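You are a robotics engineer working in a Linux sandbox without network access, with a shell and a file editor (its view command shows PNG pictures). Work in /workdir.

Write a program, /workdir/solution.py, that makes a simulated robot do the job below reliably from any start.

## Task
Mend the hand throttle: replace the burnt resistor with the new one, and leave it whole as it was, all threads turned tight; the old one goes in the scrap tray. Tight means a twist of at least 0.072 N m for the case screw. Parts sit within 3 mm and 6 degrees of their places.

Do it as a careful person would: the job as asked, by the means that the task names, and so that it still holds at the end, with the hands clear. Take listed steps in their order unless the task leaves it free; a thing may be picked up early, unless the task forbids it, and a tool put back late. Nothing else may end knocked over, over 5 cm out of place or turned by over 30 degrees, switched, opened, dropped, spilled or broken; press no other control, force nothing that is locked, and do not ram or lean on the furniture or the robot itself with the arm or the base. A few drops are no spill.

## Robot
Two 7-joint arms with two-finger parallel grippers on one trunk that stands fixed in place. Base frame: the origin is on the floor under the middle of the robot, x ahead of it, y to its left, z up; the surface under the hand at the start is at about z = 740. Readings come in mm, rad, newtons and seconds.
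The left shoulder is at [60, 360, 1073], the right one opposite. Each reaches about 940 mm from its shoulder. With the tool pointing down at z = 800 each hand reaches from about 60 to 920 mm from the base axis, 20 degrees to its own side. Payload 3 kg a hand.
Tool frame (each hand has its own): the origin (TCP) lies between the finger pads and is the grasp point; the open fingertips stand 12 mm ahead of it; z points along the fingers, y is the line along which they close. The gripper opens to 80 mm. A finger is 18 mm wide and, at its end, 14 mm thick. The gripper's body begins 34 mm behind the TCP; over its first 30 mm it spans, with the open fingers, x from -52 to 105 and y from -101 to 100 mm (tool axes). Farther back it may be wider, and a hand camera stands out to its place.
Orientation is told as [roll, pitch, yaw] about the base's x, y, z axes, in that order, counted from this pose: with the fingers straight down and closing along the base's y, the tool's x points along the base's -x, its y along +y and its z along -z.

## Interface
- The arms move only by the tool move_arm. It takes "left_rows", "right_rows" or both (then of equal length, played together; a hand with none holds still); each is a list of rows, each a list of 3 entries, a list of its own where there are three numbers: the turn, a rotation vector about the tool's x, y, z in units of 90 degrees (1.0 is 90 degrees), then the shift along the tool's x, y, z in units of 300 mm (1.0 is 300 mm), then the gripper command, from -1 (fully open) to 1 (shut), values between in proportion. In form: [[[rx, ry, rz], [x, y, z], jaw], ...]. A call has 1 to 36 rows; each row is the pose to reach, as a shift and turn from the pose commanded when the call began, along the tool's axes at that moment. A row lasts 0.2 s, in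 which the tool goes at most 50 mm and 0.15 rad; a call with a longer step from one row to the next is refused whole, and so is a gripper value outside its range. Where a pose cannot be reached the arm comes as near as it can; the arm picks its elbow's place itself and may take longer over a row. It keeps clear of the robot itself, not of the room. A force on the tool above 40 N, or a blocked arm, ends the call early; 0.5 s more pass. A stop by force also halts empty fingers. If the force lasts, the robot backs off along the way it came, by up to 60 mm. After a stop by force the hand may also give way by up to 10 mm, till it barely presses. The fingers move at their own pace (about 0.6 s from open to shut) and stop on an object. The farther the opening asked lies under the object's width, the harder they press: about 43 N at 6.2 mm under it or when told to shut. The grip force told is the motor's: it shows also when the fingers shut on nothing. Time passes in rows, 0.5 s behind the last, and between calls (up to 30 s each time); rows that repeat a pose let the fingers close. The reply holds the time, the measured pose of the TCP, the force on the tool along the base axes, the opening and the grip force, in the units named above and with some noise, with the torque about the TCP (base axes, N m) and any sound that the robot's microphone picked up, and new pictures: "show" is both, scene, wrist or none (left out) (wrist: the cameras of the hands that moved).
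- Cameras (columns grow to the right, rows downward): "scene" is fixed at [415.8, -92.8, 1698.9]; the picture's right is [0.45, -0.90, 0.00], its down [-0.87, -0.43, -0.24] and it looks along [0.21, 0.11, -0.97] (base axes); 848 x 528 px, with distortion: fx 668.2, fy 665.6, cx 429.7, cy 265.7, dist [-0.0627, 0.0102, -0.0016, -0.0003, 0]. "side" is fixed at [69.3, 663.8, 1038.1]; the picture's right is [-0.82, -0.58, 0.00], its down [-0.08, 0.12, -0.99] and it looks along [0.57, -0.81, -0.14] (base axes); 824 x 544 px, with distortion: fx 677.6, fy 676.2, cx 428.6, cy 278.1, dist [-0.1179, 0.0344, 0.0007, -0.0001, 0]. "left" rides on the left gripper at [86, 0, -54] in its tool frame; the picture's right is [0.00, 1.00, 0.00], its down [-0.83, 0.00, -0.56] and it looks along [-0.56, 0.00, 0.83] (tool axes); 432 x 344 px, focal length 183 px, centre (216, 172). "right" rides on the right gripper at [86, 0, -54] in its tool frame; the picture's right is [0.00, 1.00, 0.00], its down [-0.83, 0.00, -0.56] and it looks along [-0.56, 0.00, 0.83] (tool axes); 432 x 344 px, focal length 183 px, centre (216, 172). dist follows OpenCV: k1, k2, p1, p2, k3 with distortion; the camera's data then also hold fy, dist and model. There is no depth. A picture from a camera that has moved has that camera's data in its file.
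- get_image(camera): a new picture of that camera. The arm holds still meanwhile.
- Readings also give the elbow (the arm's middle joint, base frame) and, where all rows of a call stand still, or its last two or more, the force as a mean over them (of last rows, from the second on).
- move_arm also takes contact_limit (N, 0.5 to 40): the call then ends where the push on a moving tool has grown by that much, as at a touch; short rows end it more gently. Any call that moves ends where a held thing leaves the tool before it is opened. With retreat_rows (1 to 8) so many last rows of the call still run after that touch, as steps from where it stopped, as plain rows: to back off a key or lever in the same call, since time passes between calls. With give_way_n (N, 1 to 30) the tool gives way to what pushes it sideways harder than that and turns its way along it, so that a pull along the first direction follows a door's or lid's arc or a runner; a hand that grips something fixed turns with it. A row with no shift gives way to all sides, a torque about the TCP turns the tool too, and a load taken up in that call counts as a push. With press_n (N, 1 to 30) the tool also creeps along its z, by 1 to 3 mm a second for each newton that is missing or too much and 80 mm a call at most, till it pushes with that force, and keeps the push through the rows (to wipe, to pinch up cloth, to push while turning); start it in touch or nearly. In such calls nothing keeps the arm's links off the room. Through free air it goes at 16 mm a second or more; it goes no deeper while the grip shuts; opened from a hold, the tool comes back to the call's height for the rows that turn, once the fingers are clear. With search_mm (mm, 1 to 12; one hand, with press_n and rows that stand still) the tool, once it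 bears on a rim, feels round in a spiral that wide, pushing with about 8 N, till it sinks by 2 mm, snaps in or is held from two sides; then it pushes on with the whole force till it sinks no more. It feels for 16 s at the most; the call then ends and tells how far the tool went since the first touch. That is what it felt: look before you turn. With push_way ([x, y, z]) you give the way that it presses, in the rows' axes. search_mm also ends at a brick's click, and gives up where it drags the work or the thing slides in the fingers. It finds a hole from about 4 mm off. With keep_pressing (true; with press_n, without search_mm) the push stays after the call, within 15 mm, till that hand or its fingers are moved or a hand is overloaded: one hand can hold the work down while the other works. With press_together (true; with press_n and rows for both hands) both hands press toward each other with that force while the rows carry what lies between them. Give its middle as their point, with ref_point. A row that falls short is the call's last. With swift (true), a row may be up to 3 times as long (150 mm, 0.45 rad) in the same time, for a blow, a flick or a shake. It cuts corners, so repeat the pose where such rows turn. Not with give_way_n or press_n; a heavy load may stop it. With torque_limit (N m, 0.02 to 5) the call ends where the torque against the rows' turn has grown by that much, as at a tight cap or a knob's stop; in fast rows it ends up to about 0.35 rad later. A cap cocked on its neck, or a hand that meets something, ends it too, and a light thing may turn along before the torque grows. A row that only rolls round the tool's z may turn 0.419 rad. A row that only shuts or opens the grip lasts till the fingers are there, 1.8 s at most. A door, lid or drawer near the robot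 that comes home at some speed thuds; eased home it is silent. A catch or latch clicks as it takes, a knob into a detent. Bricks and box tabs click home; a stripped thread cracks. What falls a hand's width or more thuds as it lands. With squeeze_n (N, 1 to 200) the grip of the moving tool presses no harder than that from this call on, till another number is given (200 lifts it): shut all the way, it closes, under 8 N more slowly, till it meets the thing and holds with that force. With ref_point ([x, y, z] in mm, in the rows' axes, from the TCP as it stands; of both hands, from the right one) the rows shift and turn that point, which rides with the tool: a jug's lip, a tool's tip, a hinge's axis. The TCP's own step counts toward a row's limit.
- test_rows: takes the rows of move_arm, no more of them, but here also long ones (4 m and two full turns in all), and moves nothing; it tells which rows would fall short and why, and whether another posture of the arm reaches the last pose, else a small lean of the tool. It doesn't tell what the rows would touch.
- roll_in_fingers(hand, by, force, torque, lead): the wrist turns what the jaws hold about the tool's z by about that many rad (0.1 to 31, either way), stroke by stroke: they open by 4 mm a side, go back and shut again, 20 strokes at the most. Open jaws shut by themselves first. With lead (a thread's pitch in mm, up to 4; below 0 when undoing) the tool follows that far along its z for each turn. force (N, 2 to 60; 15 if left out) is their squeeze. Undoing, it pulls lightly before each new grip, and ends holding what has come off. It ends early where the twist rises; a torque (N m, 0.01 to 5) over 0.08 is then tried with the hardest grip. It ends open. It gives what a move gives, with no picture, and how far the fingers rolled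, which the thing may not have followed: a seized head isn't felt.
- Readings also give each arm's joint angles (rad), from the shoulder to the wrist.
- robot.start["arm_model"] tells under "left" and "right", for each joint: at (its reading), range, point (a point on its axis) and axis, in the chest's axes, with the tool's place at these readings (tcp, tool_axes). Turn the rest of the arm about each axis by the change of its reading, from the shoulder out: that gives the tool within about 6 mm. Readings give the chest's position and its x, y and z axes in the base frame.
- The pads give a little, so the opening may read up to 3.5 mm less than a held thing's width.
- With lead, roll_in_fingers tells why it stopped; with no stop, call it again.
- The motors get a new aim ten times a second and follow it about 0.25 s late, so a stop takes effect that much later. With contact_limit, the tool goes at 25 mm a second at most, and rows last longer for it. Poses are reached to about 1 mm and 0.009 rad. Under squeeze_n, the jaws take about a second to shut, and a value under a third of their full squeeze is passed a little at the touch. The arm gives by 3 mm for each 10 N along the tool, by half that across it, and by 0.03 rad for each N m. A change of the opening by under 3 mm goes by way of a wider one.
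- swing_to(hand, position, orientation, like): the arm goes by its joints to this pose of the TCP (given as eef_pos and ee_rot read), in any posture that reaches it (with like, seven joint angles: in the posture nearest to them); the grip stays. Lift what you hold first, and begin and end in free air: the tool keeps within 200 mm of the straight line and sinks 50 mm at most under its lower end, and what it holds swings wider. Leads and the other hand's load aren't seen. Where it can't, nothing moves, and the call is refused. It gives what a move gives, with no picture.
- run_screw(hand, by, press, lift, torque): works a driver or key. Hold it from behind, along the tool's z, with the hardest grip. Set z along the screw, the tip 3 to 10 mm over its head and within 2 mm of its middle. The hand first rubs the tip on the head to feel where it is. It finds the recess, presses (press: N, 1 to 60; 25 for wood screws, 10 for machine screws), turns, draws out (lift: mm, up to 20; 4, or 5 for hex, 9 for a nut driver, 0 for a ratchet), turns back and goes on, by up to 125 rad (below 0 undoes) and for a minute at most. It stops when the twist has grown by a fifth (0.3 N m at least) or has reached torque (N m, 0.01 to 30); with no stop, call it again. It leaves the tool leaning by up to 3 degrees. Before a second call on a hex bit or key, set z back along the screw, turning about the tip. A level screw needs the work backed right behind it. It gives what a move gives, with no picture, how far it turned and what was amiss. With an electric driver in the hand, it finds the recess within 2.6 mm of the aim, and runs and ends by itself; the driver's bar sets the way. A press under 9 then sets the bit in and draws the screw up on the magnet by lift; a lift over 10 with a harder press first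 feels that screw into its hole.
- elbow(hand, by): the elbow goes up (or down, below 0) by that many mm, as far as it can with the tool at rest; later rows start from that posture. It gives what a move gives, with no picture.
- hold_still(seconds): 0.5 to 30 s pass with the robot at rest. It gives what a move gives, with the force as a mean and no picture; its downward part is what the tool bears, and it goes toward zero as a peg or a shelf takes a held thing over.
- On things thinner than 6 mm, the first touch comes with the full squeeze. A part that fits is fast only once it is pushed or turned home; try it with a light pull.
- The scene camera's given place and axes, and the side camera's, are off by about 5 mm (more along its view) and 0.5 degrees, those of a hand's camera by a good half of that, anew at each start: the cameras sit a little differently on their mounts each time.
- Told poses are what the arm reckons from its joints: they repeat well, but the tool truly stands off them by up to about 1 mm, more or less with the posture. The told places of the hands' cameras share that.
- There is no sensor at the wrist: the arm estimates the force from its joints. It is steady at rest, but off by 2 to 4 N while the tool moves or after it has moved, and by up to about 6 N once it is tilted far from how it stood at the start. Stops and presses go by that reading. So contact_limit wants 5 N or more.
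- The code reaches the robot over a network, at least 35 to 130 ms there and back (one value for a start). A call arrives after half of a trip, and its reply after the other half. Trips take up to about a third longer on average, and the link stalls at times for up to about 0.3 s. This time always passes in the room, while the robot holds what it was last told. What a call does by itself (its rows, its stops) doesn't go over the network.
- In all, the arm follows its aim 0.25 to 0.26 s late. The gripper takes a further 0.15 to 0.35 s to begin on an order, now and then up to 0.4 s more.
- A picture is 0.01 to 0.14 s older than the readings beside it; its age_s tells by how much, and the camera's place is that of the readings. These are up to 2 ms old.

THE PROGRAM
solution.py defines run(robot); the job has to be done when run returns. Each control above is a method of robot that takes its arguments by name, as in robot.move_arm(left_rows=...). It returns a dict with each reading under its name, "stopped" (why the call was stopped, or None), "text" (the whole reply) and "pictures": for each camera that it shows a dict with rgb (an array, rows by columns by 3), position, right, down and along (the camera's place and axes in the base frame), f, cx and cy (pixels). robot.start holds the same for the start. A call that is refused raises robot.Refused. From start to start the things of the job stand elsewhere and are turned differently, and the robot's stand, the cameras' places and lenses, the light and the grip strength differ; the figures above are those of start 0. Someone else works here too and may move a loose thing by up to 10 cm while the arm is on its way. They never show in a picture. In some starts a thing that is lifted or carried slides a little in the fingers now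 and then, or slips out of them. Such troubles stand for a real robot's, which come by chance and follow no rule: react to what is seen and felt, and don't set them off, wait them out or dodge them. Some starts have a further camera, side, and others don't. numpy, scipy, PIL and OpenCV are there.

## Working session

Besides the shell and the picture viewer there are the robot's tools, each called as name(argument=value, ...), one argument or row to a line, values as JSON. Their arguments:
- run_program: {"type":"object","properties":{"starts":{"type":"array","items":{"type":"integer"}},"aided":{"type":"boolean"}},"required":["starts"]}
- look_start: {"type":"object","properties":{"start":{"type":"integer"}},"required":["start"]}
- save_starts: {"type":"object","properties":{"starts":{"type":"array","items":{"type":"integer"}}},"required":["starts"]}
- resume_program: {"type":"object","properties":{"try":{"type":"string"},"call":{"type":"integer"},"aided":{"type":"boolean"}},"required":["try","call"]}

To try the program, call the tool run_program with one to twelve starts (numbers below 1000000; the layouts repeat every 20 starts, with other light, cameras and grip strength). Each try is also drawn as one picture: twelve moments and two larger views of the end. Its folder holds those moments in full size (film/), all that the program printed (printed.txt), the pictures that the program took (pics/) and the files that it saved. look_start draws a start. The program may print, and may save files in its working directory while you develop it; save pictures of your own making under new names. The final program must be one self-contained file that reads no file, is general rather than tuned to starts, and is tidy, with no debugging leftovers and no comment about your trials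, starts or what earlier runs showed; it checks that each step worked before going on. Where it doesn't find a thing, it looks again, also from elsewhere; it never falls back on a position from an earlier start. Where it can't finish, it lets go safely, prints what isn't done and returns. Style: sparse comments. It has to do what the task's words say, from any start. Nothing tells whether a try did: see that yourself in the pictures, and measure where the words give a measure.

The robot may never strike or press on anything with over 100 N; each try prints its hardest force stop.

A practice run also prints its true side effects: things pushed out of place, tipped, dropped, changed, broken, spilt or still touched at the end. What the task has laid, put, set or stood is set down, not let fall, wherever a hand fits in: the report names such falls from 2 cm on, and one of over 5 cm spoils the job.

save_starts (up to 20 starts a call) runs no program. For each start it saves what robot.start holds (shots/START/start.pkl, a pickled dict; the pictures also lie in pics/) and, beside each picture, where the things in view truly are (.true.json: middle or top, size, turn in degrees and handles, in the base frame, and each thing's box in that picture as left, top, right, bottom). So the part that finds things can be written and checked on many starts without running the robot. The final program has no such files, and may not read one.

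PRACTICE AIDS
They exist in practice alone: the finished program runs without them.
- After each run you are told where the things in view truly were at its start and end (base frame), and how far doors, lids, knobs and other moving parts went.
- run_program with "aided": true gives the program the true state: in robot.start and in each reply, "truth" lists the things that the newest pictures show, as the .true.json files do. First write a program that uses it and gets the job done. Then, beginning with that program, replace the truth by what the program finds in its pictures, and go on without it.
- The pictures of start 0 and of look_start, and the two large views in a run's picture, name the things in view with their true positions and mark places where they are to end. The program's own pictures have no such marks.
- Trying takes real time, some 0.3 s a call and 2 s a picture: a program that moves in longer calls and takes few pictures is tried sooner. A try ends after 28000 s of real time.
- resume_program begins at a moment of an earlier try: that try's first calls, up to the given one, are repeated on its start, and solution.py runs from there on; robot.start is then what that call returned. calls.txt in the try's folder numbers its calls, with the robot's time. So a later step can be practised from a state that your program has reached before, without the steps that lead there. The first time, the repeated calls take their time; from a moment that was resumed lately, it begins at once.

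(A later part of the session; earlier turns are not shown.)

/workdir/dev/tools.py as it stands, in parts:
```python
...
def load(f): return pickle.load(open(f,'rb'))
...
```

```bash
cd /workdir/runs;  cat 013_start0/log.txt | cut -c1-150; tail -11 013_start1/log.txt | cut -c1-150
```

```text
(0, 0, 0) 1 [0.3 0.4 0.3] [-0.11  0.    0.  ]
(0, 0, 0) 1 [0.3 0.4 0.4] [-0.11  0.    0.  ]
(0, 0, 1) 1 [ 0.2  0.4 -0.1] [-0.11  0.    0.  ]
(0, 0, 1) 1 [ 0.4  0.2 -0.2] [-0.11  0.    0.  ]
(0, 0, 1) 1 [ 0.31  0.29 -0.4 ] [-0.11  0.    0.  ]
(0, 0, 1) 1 [ 0.41  0.29 -0.4 ] [-0.11  0.    0.  ]
(0, 0, -5) 2 [ 0.6  0.5 -0.5] [-0.11  0.    0.  ]
(0, 0, -5) 2 [ 0.69  0.01 -0.4 ] [-0.23  0.    0.  ]
(0, 0, -5) 2 [ 0.48  0.02 -0.2 ] [-0.11  0.    0.  ]
(0, 0, -5) 2 [ 0.07  0.93 -0.3 ] [-0.11  0.    0.  ]
(0.3, 0, 0) 1 [ 0.37  0.93 -0.4 ] [-0.11  0.    0.  ]
(0.3, 0, 0) 1 [ 0.67  0.93 -0.4 ] [-0.11  0.    0.  ]
(0.3, 0, 0) 1 [ 0.17  0.33 -0.3 ] [-0.11  0.    0.  ]
(0.3, 0, 0) 1 [ 0.47  0.33 -0.3 ] [-0.11  0.    0.  ]
(0, 0.6, 0) 1 [ 0.47 -0.27 -0.3 ] [-0.11  0.    0.  ]
(0, 0.6, 0) 1 [-0.03  0.03 -0.3 ] [-0.11  0.    0.  ]
(0, 0.6, 0) 1 [ 0.37  0.83 -0.61] [-0.11  0.    0.  ]
(0, 0.6, 0) 1 [ 0.37  0.13 -0.51] [-0.11  0.    0.  ]
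(0, 0, 12) 8 [ 0.8   0.41 -0.41] [-0.11  0.    0.  ]
(0, 0, -12) 8 [ 0.27 -0.17 -0.11] [-0.11  0.    0.  ]
(0, 0, 12) 8 [ 0.9   0.31 -0.11] [-0.11  0.    0.  ]
(0, 0, -12) 8 [ 0.17  0.43 -0.61] [-0.11  0.    0.  ]
(0, 0, 12) 1 [0.6  0.31 0.19] [-0.11  0.    0.  ]
(0, 0, -12) 1 [ 0.37  0.33 -0.21] [-0.11  0.    0.  ]
(0, 0, 12) 1 [0.7  0.71 0.29] [-0.11  0.    0.  ]
(0, 0, -12) 1 [ 0.07  0.33 -0.41] [-0.11  0.    0.  ]
[504.1  41.7 788. ] [1.3 0.1 0.4] 43.1 7.6
pull [502.9  42.3 788.2] [2.4 1.2 0.9] 7.6 None
pull [501.5  42.6 788.1] [3.3 2.4 2.3] 7.6 None
pull [501.   42.5 788.1] [5.3 2.6 1.3] 7.6 None
pull [499.9  42.7 788.1] [7.3 1.9 1.5] 7.6 None
pull [497.9  42.8 788.2] [7.  2.2 1.3] 7.6 None
pull [497.3  42.5 788.1] [8.  3.3 0.8] 7.6 None
lim 16 [495.   42.  788.3] [6.6 1.9 0.2] 7.6 None
lim 22 [494.6  42.  788.8] [ 7.   1.2 -1. ] 7.3 None
lim 30 [495.6  41.9 789.1] [7.5 1.3 0.4] 0.0 None
(0, 0, -12) 1 [-1.   -0.22 -0.51] [0.06 0.   0.11]
[553.4  -7.1 788.4] [-1.   0.1  0.6] 24.2 7.8
pull [552.   -7.  788.3] [ 0.3 -1.7 -1.3] 7.8 None
pull [550.   -7.1 788.2] [ 1.9 -2.5  0.9] 7.8 None
pull [550.   -7.2 788.2] [ 3.3 -0.9  1.2] 7.8 None
pull [549.2  -6.9 788.4] [ 7.4 -1.6 -0.7] 7.8 None
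pull [548.4  -6.7 788.3] [ 8.1 -2.5 -0.4] 7.8 None
pull [546.8  -6.4 788.5] [ 8.  -1.7  0. ] 7.8 None
lim 16 [545.   -7.3 788. ] [6.3 1.7 0.5] 7.8 None
lim 22 [544.8  -8.4 788.6] [6.1 3.4 1.1] 7.8 None
lim 30 [545.3  -8.7 788.6] [ 8.5 -0.5 -0.6] 0.0 None
```

```bash
cd /workdir; ls; ls dev runs; cat dev/base.py dev/tools.py dev/mo.py dev/mk.sh
```

```text
__pycache__
dev
m0.png
m1.png
m2.png
m3.png
m4.png
mont.py
pics
runs
shots
solution.py
start0
z.png
dev:
base.py
e1.py
e10.py
e11.py
e12.py
e2.py
e3.py
e4.py
e5.py
e6.py
e7.py
e8.py
e9.py
mk.sh
mo.py
pre1.py
tools.py

runs:
002_start0
003_start0
004_start0
005_start0
006_start0
006_start12
007_start0
008_start0
009_start0
010_start0
011_start0
012_start0
012_start1
012_start10
012_start12
012_start13
012_start2
013_start0
013_start1
import pickle, time
import numpy as np, cv2
from scipy.spatial.transform import Rotation as Rot
np.set_printoptions(precision=2, suppress=True, linewidth=160)
R0 = np.diag([-1.0, 1.0, -1.0])
def ori(yaw=0, pitch=0, roll=0):
    return Rot.from_euler('xyz', [roll, pitch, yaw], degrees=True).as_matrix() @ R0
class Arm:
    def __init__(s, robot, side, W):
        s.r, s.side, s.W = robot, side, W
        s.jaw = 1 - W['last'][side+'_opening']/40.
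        if W['last'][side+'_grip_force'] > 2: s.jaw = 1
        s.jaw=float(np.clip(s.jaw,-1,1))
    def g(s, k): return np.array(s.W['last'][s.side+'_'+k])
    @property
    def p(s): return s.g('eef_pos')
    @property
    def R(s): return Rot.from_euler('xyz', s.g('ee_rot')).as_matrix() @ R0
    def rep(s, tag=''):
        L=s.W['last']
        print(tag, s.side, 't',L['clock'],'p', s.p, 'rot', np.degrees(s.g('ee_rot')), 'F', s.g('force'), 'T', s.g('ft_torque')*1000, 'op', s.g('opening'), 'gf', s.g('grip_force'), 'stop', L['stopped'])
        ex=[l for l in L['text'].split('\n') if not l.startswith(('clock','left_','right_','chest','left joints','right joints'))]
        if ex: print('    >>', ex)
    def rows(s, rows, **kw):
        s.W['last'] = s.r.move_arm(**{s.side+'_rows': rows}, **kw)
        return s.W['last']
    def go(s, p=None, R=None, jaw=None, step=40, hold=0, rstep=0.14, **kw):
        p0, Ra = s.p, s.R
        p = p0 if p is None else np.array(p, float)
        R = Ra if R is None else R
        if jaw is not None: s.jaw = jaw
        d = Ra.T @ (p - p0); w = Rot.from_matrix(Ra.T @ R).as_rotvec()
        n = int(max(1, np.ceil(np.linalg.norm(d)/step), np.ceil(np.linalg.norm(w)/rstep)))
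        if n + hold > 36:
            s.go(p0+(p-p0)/2, Ra @ Rot.from_rotvec(w/2).as_matrix(), None, step, 0, rstep, **kw)
            if s.W['last']['stopped']: return s.W['last']
            return s.go(p, R, None, step, hold, rstep, **kw)
        rows = [[(w*min(i,n)/n/(np.pi/2)).tolist(), (d*min(i,n)/n/300).tolist(), float(s.jaw)] for i in range(1, n+1+hold)]
        return s.rows(rows, **kw)
    def rel(s, d, **kw):
        return s.go(s.p+np.array(d,float), **kw)
    def grip(s, mm, **kw):
        s.jaw = float(np.clip(1 - mm/40., -1, 1))
        return s.rows([[[0,0,0],[0,0,0],s.jaw]], **kw)
    def do(s, name, **kw):
        s.W['last'] = getattr(s.r, name)(hand=s.side, **kw)
        return s.W['last']
    def snap(s, name, cam=None):
        cam = cam or s.side
        r = s.r.get_image(camera=cam)
        pic = r['pictures'][cam]
        if s.side+'_eef_pos' in r: s.W['last'] = r
        pickle.dump(dict(pic=pic, p=s.p, R=s.R, op=s.g('opening'), truth=r.get('truth')), open(name+'.pkl', 'wb'))
        cv2.imwrite(name+'.png', pic['rgb'][:, :, ::-1])
        return r
def setup(robot):
    if 'left_opening' not in robot.start: robot.start = robot.hold_still(seconds=0.5)
    W = {'last': robot.start}
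    return Arm(robot, 'left', W), Arm(robot, 'right', W), W
def truth(r):
    for t in r.get('truth') or []: print('   T', t)
def tr(r, *names):
    for t in r.get('truth') or []:
        if any(n in t['name'] for n in names): print('   T', t['name'], t.get('centre'), 'yaw', t['yaw'], 'tilt', t.get('tilt'), t.get('foot_top_z'), t.get('handles',''))
def roll(A, ang, dz=0, hold=0, step=0.41, **kw):
    n = int(np.ceil(abs(ang)/step))
    rows = [[[0,0,ang*min(i,n)/n/(np.pi/2)], [0,0,dz*min(i,n)/n/300], A.jaw] for i in range(1, n+1+hold)]
    return A.rows(rows, **kw)
def find(r, name, k=0):
    return sorted([t for t in r['truth'] if t['name']==name], key=lambda t:-t.get('centre',t.get('top'))[0])[k]
def q7room(A, margin=0.15):
    q=A.g('joint angles')[6]; lo,hi=-3.648+margin,2.077-margin
    return (q-hi, q-lo) if A.side=='left' else (lo-q, hi-q)
def stroke(A, ang, lead=0.7, open_mm=15, back=True):
    n=int(np.ceil(abs(ang)/0.415)); dz=lead*ang/2/np.pi; op=1-open_mm/40
    row=lambda a,z,j:[[0,0,a/(np.pi/2)],[0,0,z/300],j]
    rows=[row(0,0,1)]+[row(ang*i/n,dz*i/n,1) for i in range(1,n+1)]+[row(ang,dz,1),row(ang,dz,op)]
    if back: rows+=[row(ang*(n-i)/n,dz,op) for i in range(1,n+1)]
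    A.jaw=op
    return A.rows(rows)
import pickle, numpy as np, cv2
from scipy.spatial.transform import Rotation as Rot
np.set_printoptions(precision=2, suppress=True, linewidth=160)
def load(f): return pickle.load(open(f,'rb'))
def cam(pic, cal=None):
    C=np.array([pic['right'],pic['down'],pic['along']]).T; p=np.array(pic['position'],float)
    u,_,vt=np.linalg.svd(C); C=u@vt
    if cal is not None:
        p=p+C@cal[:3]; C=C@Rot.from_rotvec(cal[3:6]).as_matrix()
    return p,C
def proj(pic,P,cal=None):
    p,C=cam(pic,cal); q=(np.asarray(P,float)-p)@C
    x,y=q[...,0]/q[...,2],q[...,1]/q[...,2]
    if pic.get('dist') is not None:
        k1,k2,p1,p2,k3=pic['dist']; r=x*x+y*y; s=1+k1*r+k2*r*r+k3*r**3
        x,y=x*s+2*p1*x*y+p2*(r+2*x*x), y*s+p1*(r+2*y*y)+2*p2*x*y
    return np.stack([pic['cx']+pic['f']*x,pic['cy']+pic.get('fy',pic['f'])*y],-1)
def rect(pic,x0,x1,y0,y1,z,s=6,cal=None,grid=10):
    # image right = +y, down = +x
    X,Y=np.meshgrid(np.arange(x0,x1,1/s),np.arange(y0,y1,1/s),indexing='ij')
    uv=proj(pic,np.stack([X,Y,np.full_like(X,z)],-1),cal).astype(np.float32)
    im=cv2.remap(np.ascontiguousarray(pic['rgb'][:,:,::-1]),uv[...,0],uv[...,1],cv2.INTER_CUBIC)
    if grid:
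        for x in range(int(np.ceil(x0/grid))*grid,int(x1),grid):
            cv2.putText(im,str(x),(0,int((x-x0)*s)+4),0,0.4,(0,255,255),1)
            for y in range(int(np.ceil(y0/grid))*grid,int(y1),grid): cv2.circle(im,(int(round((y-y0)*s)),int(round((x-x0)*s))),1,(255,0,255),-1)
        for y in range(int(np.ceil(y0/grid))*grid,int(y1),grid): cv2.putText(im,str(y),(int((y-y0)*s)-10,12),0,0.4,(0,255,255),1)
    return im
import sys, cv2, numpy as np
# usage: mo.py out scale cols files...
out, sc, cols = sys.argv[1], float(sys.argv[2]), int(sys.argv[3])
ims=[]
for f in sys.argv[4:]:
    crop=None
    if ':' in f:
        f,c=f.split(':'); crop=[int(v) for v in c.split(',')]
    im=cv2.imread(f)
    if crop: im=im[crop[1]:crop[3],crop[0]:crop[2]]
    im=cv2.resize(im,None,fx=sc,fy=sc,interpolation=cv2.INTER_CUBIC if sc>1 else cv2.INTER_AREA)
    cv2.putText(im,f.split('/')[-1][:-4],(5,18),0,0.6,(0,0,255),2); ims.append(im)
h=max(i.shape[0] for i in ims); w=max(i.shape[1] for i in ims)
ims=[cv2.copyMakeBorder(i,0,h-i.shape[0],0,w-i.shape[1],0) for i in ims]
while len(ims)%cols: ims.append(np.zeros_like(ims[0]))
cv2.imwrite(out,np.vstack([np.hstack(ims[i:i+cols]) for i in range(0,len(ims),cols)]))
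#!/bin/bash
cd /workdir/dev; cat "$@" > ../solution.py; python3 -m py_compile ../solution.py
```

View /workdir/start0/pics/000_scene.png

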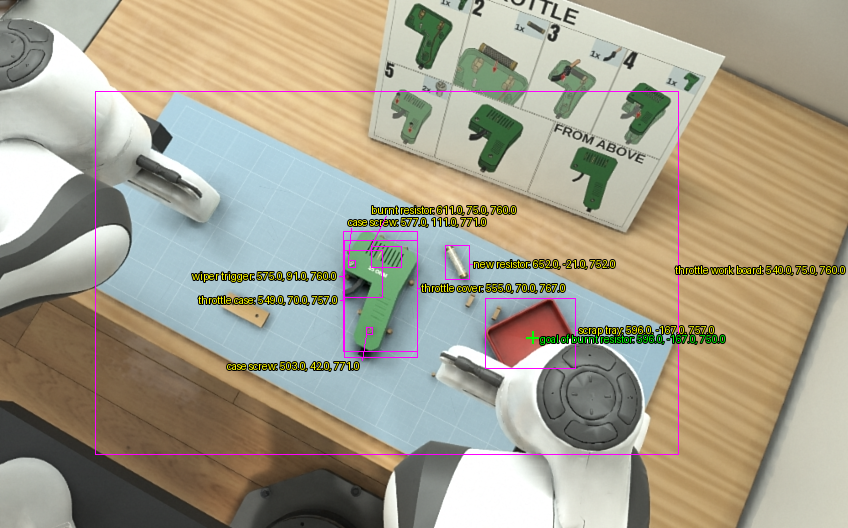

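```bash
cd /workdir; ls runs/002_start0 runs/007_start0 runs/008_start0 runs/009_start0 runs/010_start0 | tr '\n' ' '; ls shots/0 shots/0/pics; python3 dev/mo.py m0.png 1.2 3 runs/002_start0/a{0,1,2,3,4,5}.png; python3 dev/mo.py m1.png 1.2 3 runs/008_start0/j{0,1,2,3,4,5}.png; cat shots/0/pics/*left*.true.json | head -c 3000
```

```text
runs/002_start0: a0.pkl a0.png a1.pkl a1.png a10.pkl a10.png a11.pkl a11.png a12.pkl a12.png a2.pkl a2.png a3.pkl a3.png a4.pkl a4.png a5.pkl a5.png a6.pkl a6.png a7.pkl a7.png a8.pkl a8.png a9.pkl a9.png calls.txt film film.png pics printed.txt solution.py  runs/007_start0: calls.txt f0.pkl f0.png f1.pkl f1.png film film.png g0.pkl g0.png g1.pkl g1.png h0.pkl h0.png h1.pkl h1.png h2.pkl h2.png pics printed.txt solution.py  runs/008_start0: calls.txt film film.png i0.pkl i0.png i1.pkl i1.png i2.pkl i2.png j0.pkl j0.png j1.pkl j1.png j2.pkl j2.png j3.pkl j3.png j4.pkl j4.png j5.pkl j5.png j6.pkl j6.png pics printed.txt solution.py  runs/009_start0: calls.txt film film.png k0.pkl k0.png k1.pkl k1.png k2.pkl k2.png k3.pkl k3.png k4.pkl k4.png k5.pkl k5.png k6.pkl k6.png l0.pkl l0.png l1.pkl l1.png l2.pkl l2.png l3.pkl l3.png l4.pkl l4.png l5.pkl l5.png l6.pkl l6.png l7.pkl l7.png l8.pkl l8.png pics printed.txt solution.py  runs/010_start0: calls.txt film film.png m0.pkl m0.png m1.pkl m1.png m2.pkl m2.png m3.pkl m3.png m4.pkl m4.png m5.pkl m5.png m6.pkl m6.png m7.pkl m7.png m8.pkl m8.png pics printed.txt solution.py shots/0:
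pics
start.pkl

shots/0/pics:
000_left.json
000_left.png
000_left.true.json
000_right.json
000_right.png
000_right.true.json
000_scene.json
000_scene.png
000_scene.true.json
000_side.json
000_side.png
000_side.true.json
{"time_s": 0.0, "things": [{"name": "new resistor", "centre": [652.0, -21.0, 752.0], "size": [50.0, 13.0, 13.0], "yaw": -127.0, "tilt": 0, "foot_top_z": [746.0, 759.0], "box": [31, 173, 64, 191]}, {"name": "wiper trigger", "centre": [575.0, 91.0, 760.0], "size": [27.0, 83.0, 22.0], "yaw": -90.0, "tilt": 2, "foot_top_z": [748.0, 773.0], "box": [76, 124, 90, 147]}, {"name": "throttle cover", "centre": [555.0, 70.0, 767.0], "size": [101.0, 152.0, 16.0], "yaw": -90.0, "tilt": 0, "foot_top_z": [759.0, 775.0], "box": [4, 89, 113, 181]}, {"name": "case screw", "centre": [577.0, 111.0, 771.0], "size": [9.0, 9.0, 16.0], "yaw": -90.0, "tilt": 0, "foot_top_z": [763.0, 779.0]}, {"name": "case screw", "centre": [503.0, 42.0, 771.0], "size": [9.0, 9.0, 16.0], "yaw": -90.0, "tilt": 0, "foot_top_z": [763.0, 779.0], "box": [20, 106, 30, 113]}, {"name": "burnt resistor", "centre": [611.0, 75.0, 760.0], "size": [50.0, 13.0, 13.0], "yaw": -90.0, "tilt": 0, "foot_top_z": [753.0, 766.0]}, {"name": "scrap tray inside", "top": [596.0, -167.0, 750.0], "size": [100.0, 76.0], "yaw": -37.0}, {"name": "stubby screwdriver", "centre": [559.0, 371.0, 794.0], "size": [95.0, 36.0, 33.0], "yaw": 76.0, "tilt": 87, "foot_top_z": [745.0, 843.0], "handles": [[558.0, 369.0, 820.0]], "box": [243, 141, 270, 175]}, {"name": "scrap tray", "centre": [596.0, -167.0, 757.0], "size": [110.0, 85.0, 22.0], "yaw": -37.0, "tilt": 0, "foot_top_z": [746.0, 768.0]}, {"name": "throttle work board", "centre": [540.0, 75.0, 760.0], "size": [860.0, 330.0, 40.0], "yaw": -90.0, "tilt": 0, "foot_top_z": [740.0, 780.0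], "box": [0, 0, 377, 200]}, {"name": "throttle case", "centre": [549.0, 70.0, 757.0], "size": [101.0, 164.0, 23.0], "yaw": -90.0, "tilt": 0, "foot_top_z": [746.0, 769.0], "box": [18, 78, 116, 172]}]}
```

View /workdir/m0.png

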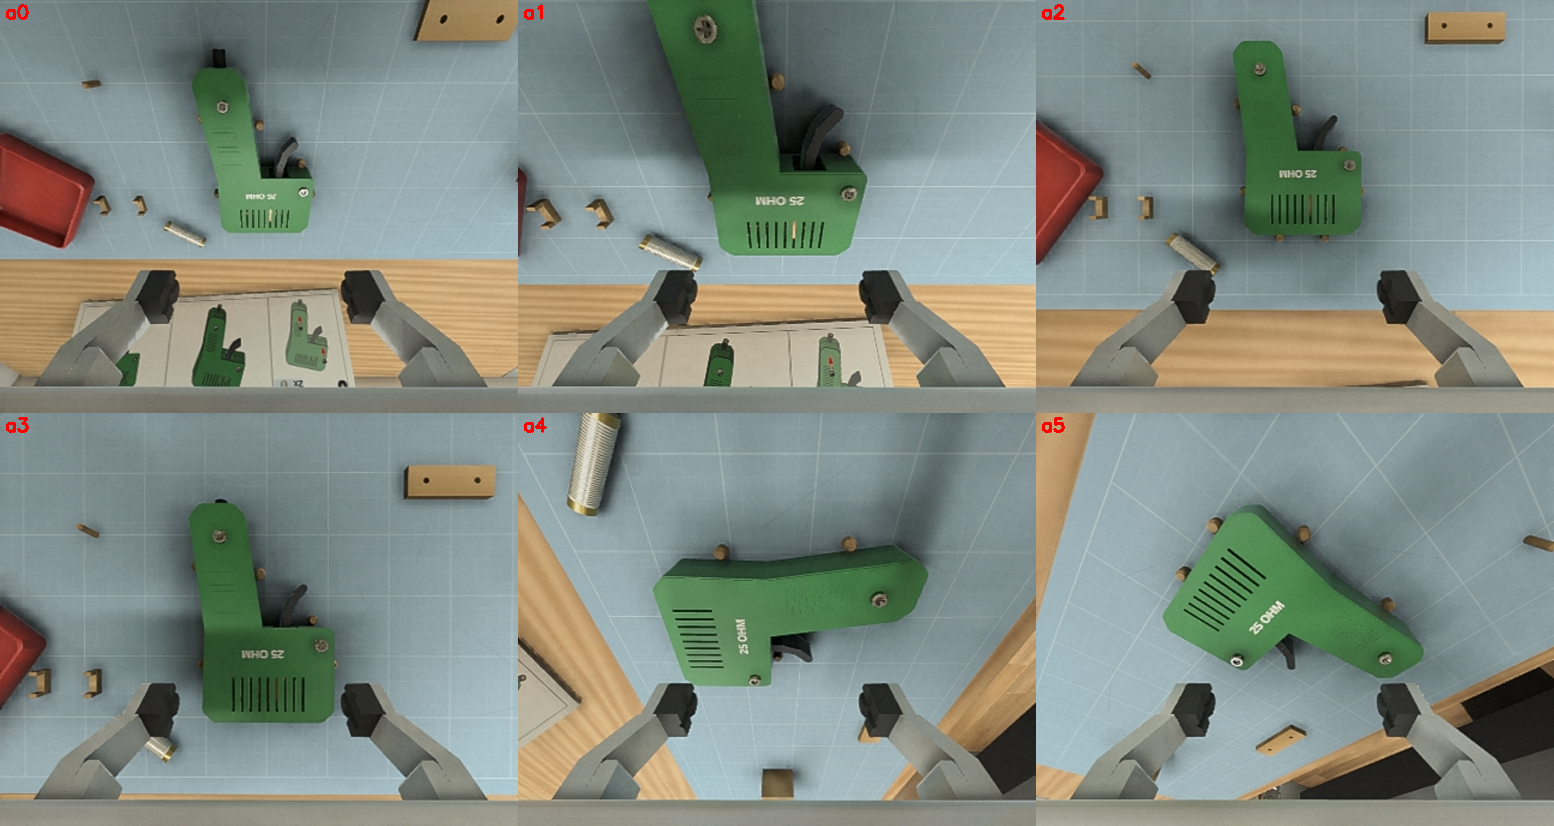

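View /workdir/m1.png

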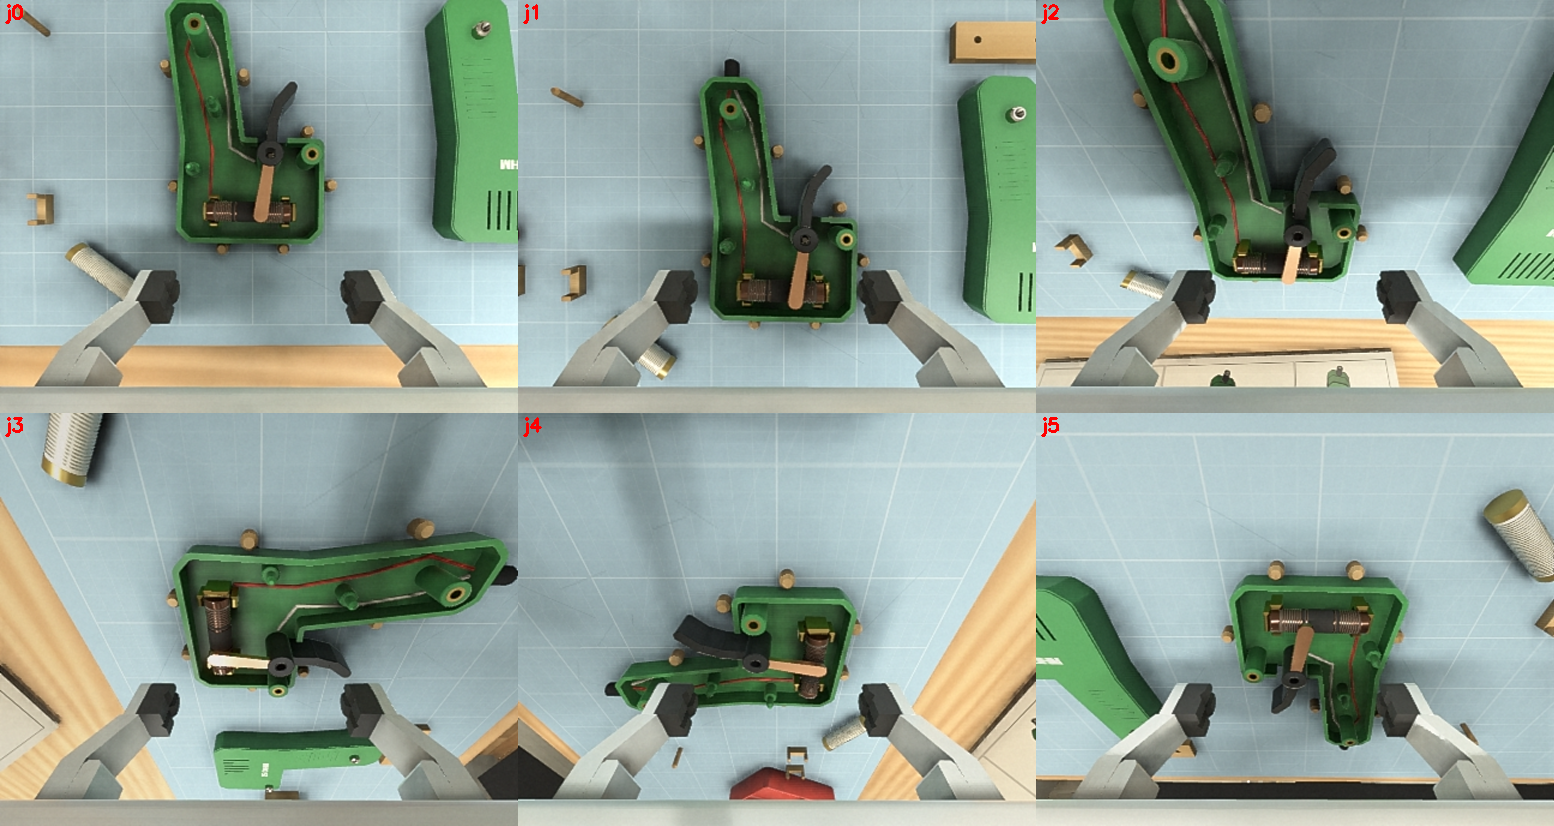

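```bash
cd /workdir; python3 dev/mo.py m0.png 0.9 4 runs/009_start0/k{0,1,2,3,4,5,6}.png runs/009_start0/l{0,1,2,3,4,5,6,7,8}.png; python3 dev/mo.py m1.png 0.9 4 runs/010_start0/m{0,1,2,3,4,5,6,7,8}.png runs/007_start0/{f0,f1,g0,g1,h0,h1,h2}.png
python3 - <<'E'
import json,glob,pickle
for s in range(20):
    T={}
    for f in glob.glob(f'shots/{s}/pics/*.true.json'):
        for t in json.load(open(f))['things']: T[t['name']]=t
    st=pickle.load(open(f'shots/{s}/start.pkl','rb'))
    b=T['throttle work board']['centre']
    def rel(n):
        t=T.get(n)
        if not t: return None
        c=t['centre']; return (int(c[0]),int(c[1]),'rel',int(c[0]-b[0]),int(c[1]-b[1]),'yaw',int(t['yaw']))
    print(s,b[:2],'res',rel('new resistor'),'tray',rel('scrap tray'),'case',rel('throttle case')[3:], [int(v) for v in st['left_eef_pos']],[int(v) for v in st['right_eef_pos']], [int(v) for v in st['chest position']] if 'chest position' in st else '')
print(st.keys())
E
```

```text
0 [540.0, 75.0] res (652, -21, 'rel', 112, -96, 'yaw', -127) tray (596, -167, 'rel', 56, -242, 'yaw', -37) case (9, -5, 'yaw', -90) [517, 314, 984] [483, -175, 985] [0, 0, 1073]
1 [590.0, 25.0] res (546, -77, 'rel', -44, -102, 'yaw', -39) tray (608, -213, 'rel', 18, -238, 'yaw', -20) case (9, -4, 'yaw', -90) [622, 211, 1073] [574, -329, 1063] [0, 0, 1073]
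2 [540.0, 75.0] res (577, -56, 'rel', 37, -131, 'yaw', -80) tray (530, -210, 'rel', -10, -285, 'yaw', -90) case (9, -4, 'yaw', -90) [600, 238, 1050] [662, -185, 1030] [0, 0, 1073]
3 [690.0, 25.0] res (616, -103, 'rel', -74, -128, 'yaw', -60) tray (754, -211, 'rel', 64, -236, 'yaw', 166) case (9, -4, 'yaw', -90) [509, 146, 1007] [580, -281, 1038] [0, 0, 1073]
4 [640.0, 75.0] res (617, 191, 'rel', -23, 116, 'yaw', -88) tray (630, -210, 'rel', -10, -285, 'yaw', -90) case (9, -5, 'yaw', -90) [565, 258, 998] [570, -238, 984] [0, 0, 1072]
5 [640.0, 25.0] res (612, -161, 'rel', -28, -186, 'yaw', 33) tray (630, -260, 'rel', -10, -285, 'yaw', -90) case (9, -4, 'yaw', -90) [514, 156, 1026] [499, -289, 994] [0, 0, 1073]
6 [740.0, -25.0] res (851, -204, 'rel', 111, -179, 'yaw', -21) tray (730, -310, 'rel', -10, -285, 'yaw', -90) case (9, -5, 'yaw', -90) [503, 107, 1033] [546, -303, 1039] [0, 0, 1073]
7 [640.0, 75.0] res (569, -50, 'rel', -71, -125, 'yaw', -99) tray (630, -210, 'rel', -10, -285, 'yaw', -90) case (9, -5, 'yaw', -90) [549, 309, 1022] [483, -184, 1061] [0, 0, 1072]
8 [690.0, 75.0] res (794, -151, 'rel', 104, -226, 'yaw', 173) tray (680, -210, 'rel', -10, -285, 'yaw', -90) case (9, -5, 'yaw', -90) [500, 207, 1001] [602, -201, 1043] [0, 0, 1073]
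9 [640.0, 25.0] res (694, -186, 'rel', 54, -211, 'yaw', 93) tray (630, -260, 'rel', -10, -285, 'yaw', -90) case (9, -4, 'yaw', -90) [630, 262, 986] [601, -261, 1002] [0, 0, 1073]
10 [440.0, 75.0] res (402, 166, 'rel', -38, 91, 'yaw', 73) tray (427, -118, 'rel', -13, -193, 'yaw', 179) case (9, -4, 'yaw', -90) [448, 308, 1075] [655, -242, 1048] [0, 0, 1072]
11 [640.0, 75.0] res (589, 160, 'rel', -51, 85, 'yaw', -109) tray (643, -87, 'rel', 3, -162, 'yaw', -82) case (9, -4, 'yaw', -90) [589, 346, 1075] [618, -235, 1001] [0, 0, 1073]
12 [590.0, 75.0] res (628, 198, 'rel', 38, 123, 'yaw', 151) tray (580, -210, 'rel', -10, -285, 'yaw', -90) case (9, -5, 'yaw', -90) [473, 298, 1055] [638, -169, 1045] [0, 0, 1073]
13 [590.0, 25.0] res (706, -107, 'rel', 116, -132, 'yaw', 137) tray (669, -220, 'rel', 79, -245, 'yaw', -86) case (9, -4, 'yaw', -90) [538, 244, 1091] [615, -305, 1037] [0, 0, 1073]
14 [690.0, 25.0] res (627, -134, 'rel', -63, -159, 'yaw', -18) tray (680, -260, 'rel', -10, -285, 'yaw', -90) case (9, -4, 'yaw', -90) [570, 217, 1022] [600, -316, 1043] [0, 0, 1073]
15 [640.0, 75.0] res (779, 102, 'rel', 139, 27, 'yaw', 34) tray (630, -210, 'rel', -10, -285, 'yaw', -90) case (9, -4, 'yaw', -90) [514, 206, 1035] [657, -206, 1070] [0, 0, 1073]
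16 [690.0, 75.0] res (653, -33, 'rel', -37, -108, 'yaw', -162) tray (680, -210, 'rel', -10, -285, 'yaw', -90) case (9, -4, 'yaw', -90) [602, 340, 1037] [567, -165, 1053] [0, 0, 1072]
17 [740.0, 75.0] res (653, -14, 'rel', -87, -89, 'yaw', -163) tray (730, -210, 'rel', -10, -285, 'yaw', -90) case (9, -5, 'yaw', -90) [582, 318, 1073] [619, -263, 1015] [0, 0, 1073]
18 [740.0, 25.0] res (614, -37, 'rel', -126, -62, 'yaw', -14) tray (730, -260, 'rel', -10, -285, 'yaw', -90) case (9, -5, 'yaw', -90) [524, 162, 1059] [482, -196, 1057] [0, 0, 1073]
19 [690.0, -25.0] res (664, -123, 'rel', -26, -98, 'yaw', 102) tray (708, -248, 'rel', 18, -223, 'yaw', 54) case (9, -4, 'yaw', -90) [575, 204, 1000] [441, -296, 1059] [0, 0, 1073]
dict_keys(['stopped', 'text', 'clock', 'left_eef_pos', 'left_ee_rot', 'left_force', 'left_ft_torque', 'left_opening', 'left_grip_force', 'left_joint angles', 'left_elbow', 'right_eef_pos', 'right_ee_rot', 'right_force', 'right_ft_torque', 'right_opening', 'right_grip_force', 'right_joint angles', 'right_elbow', 'chest position', 'chest axes', 'pictures', 'arm_model'])
```

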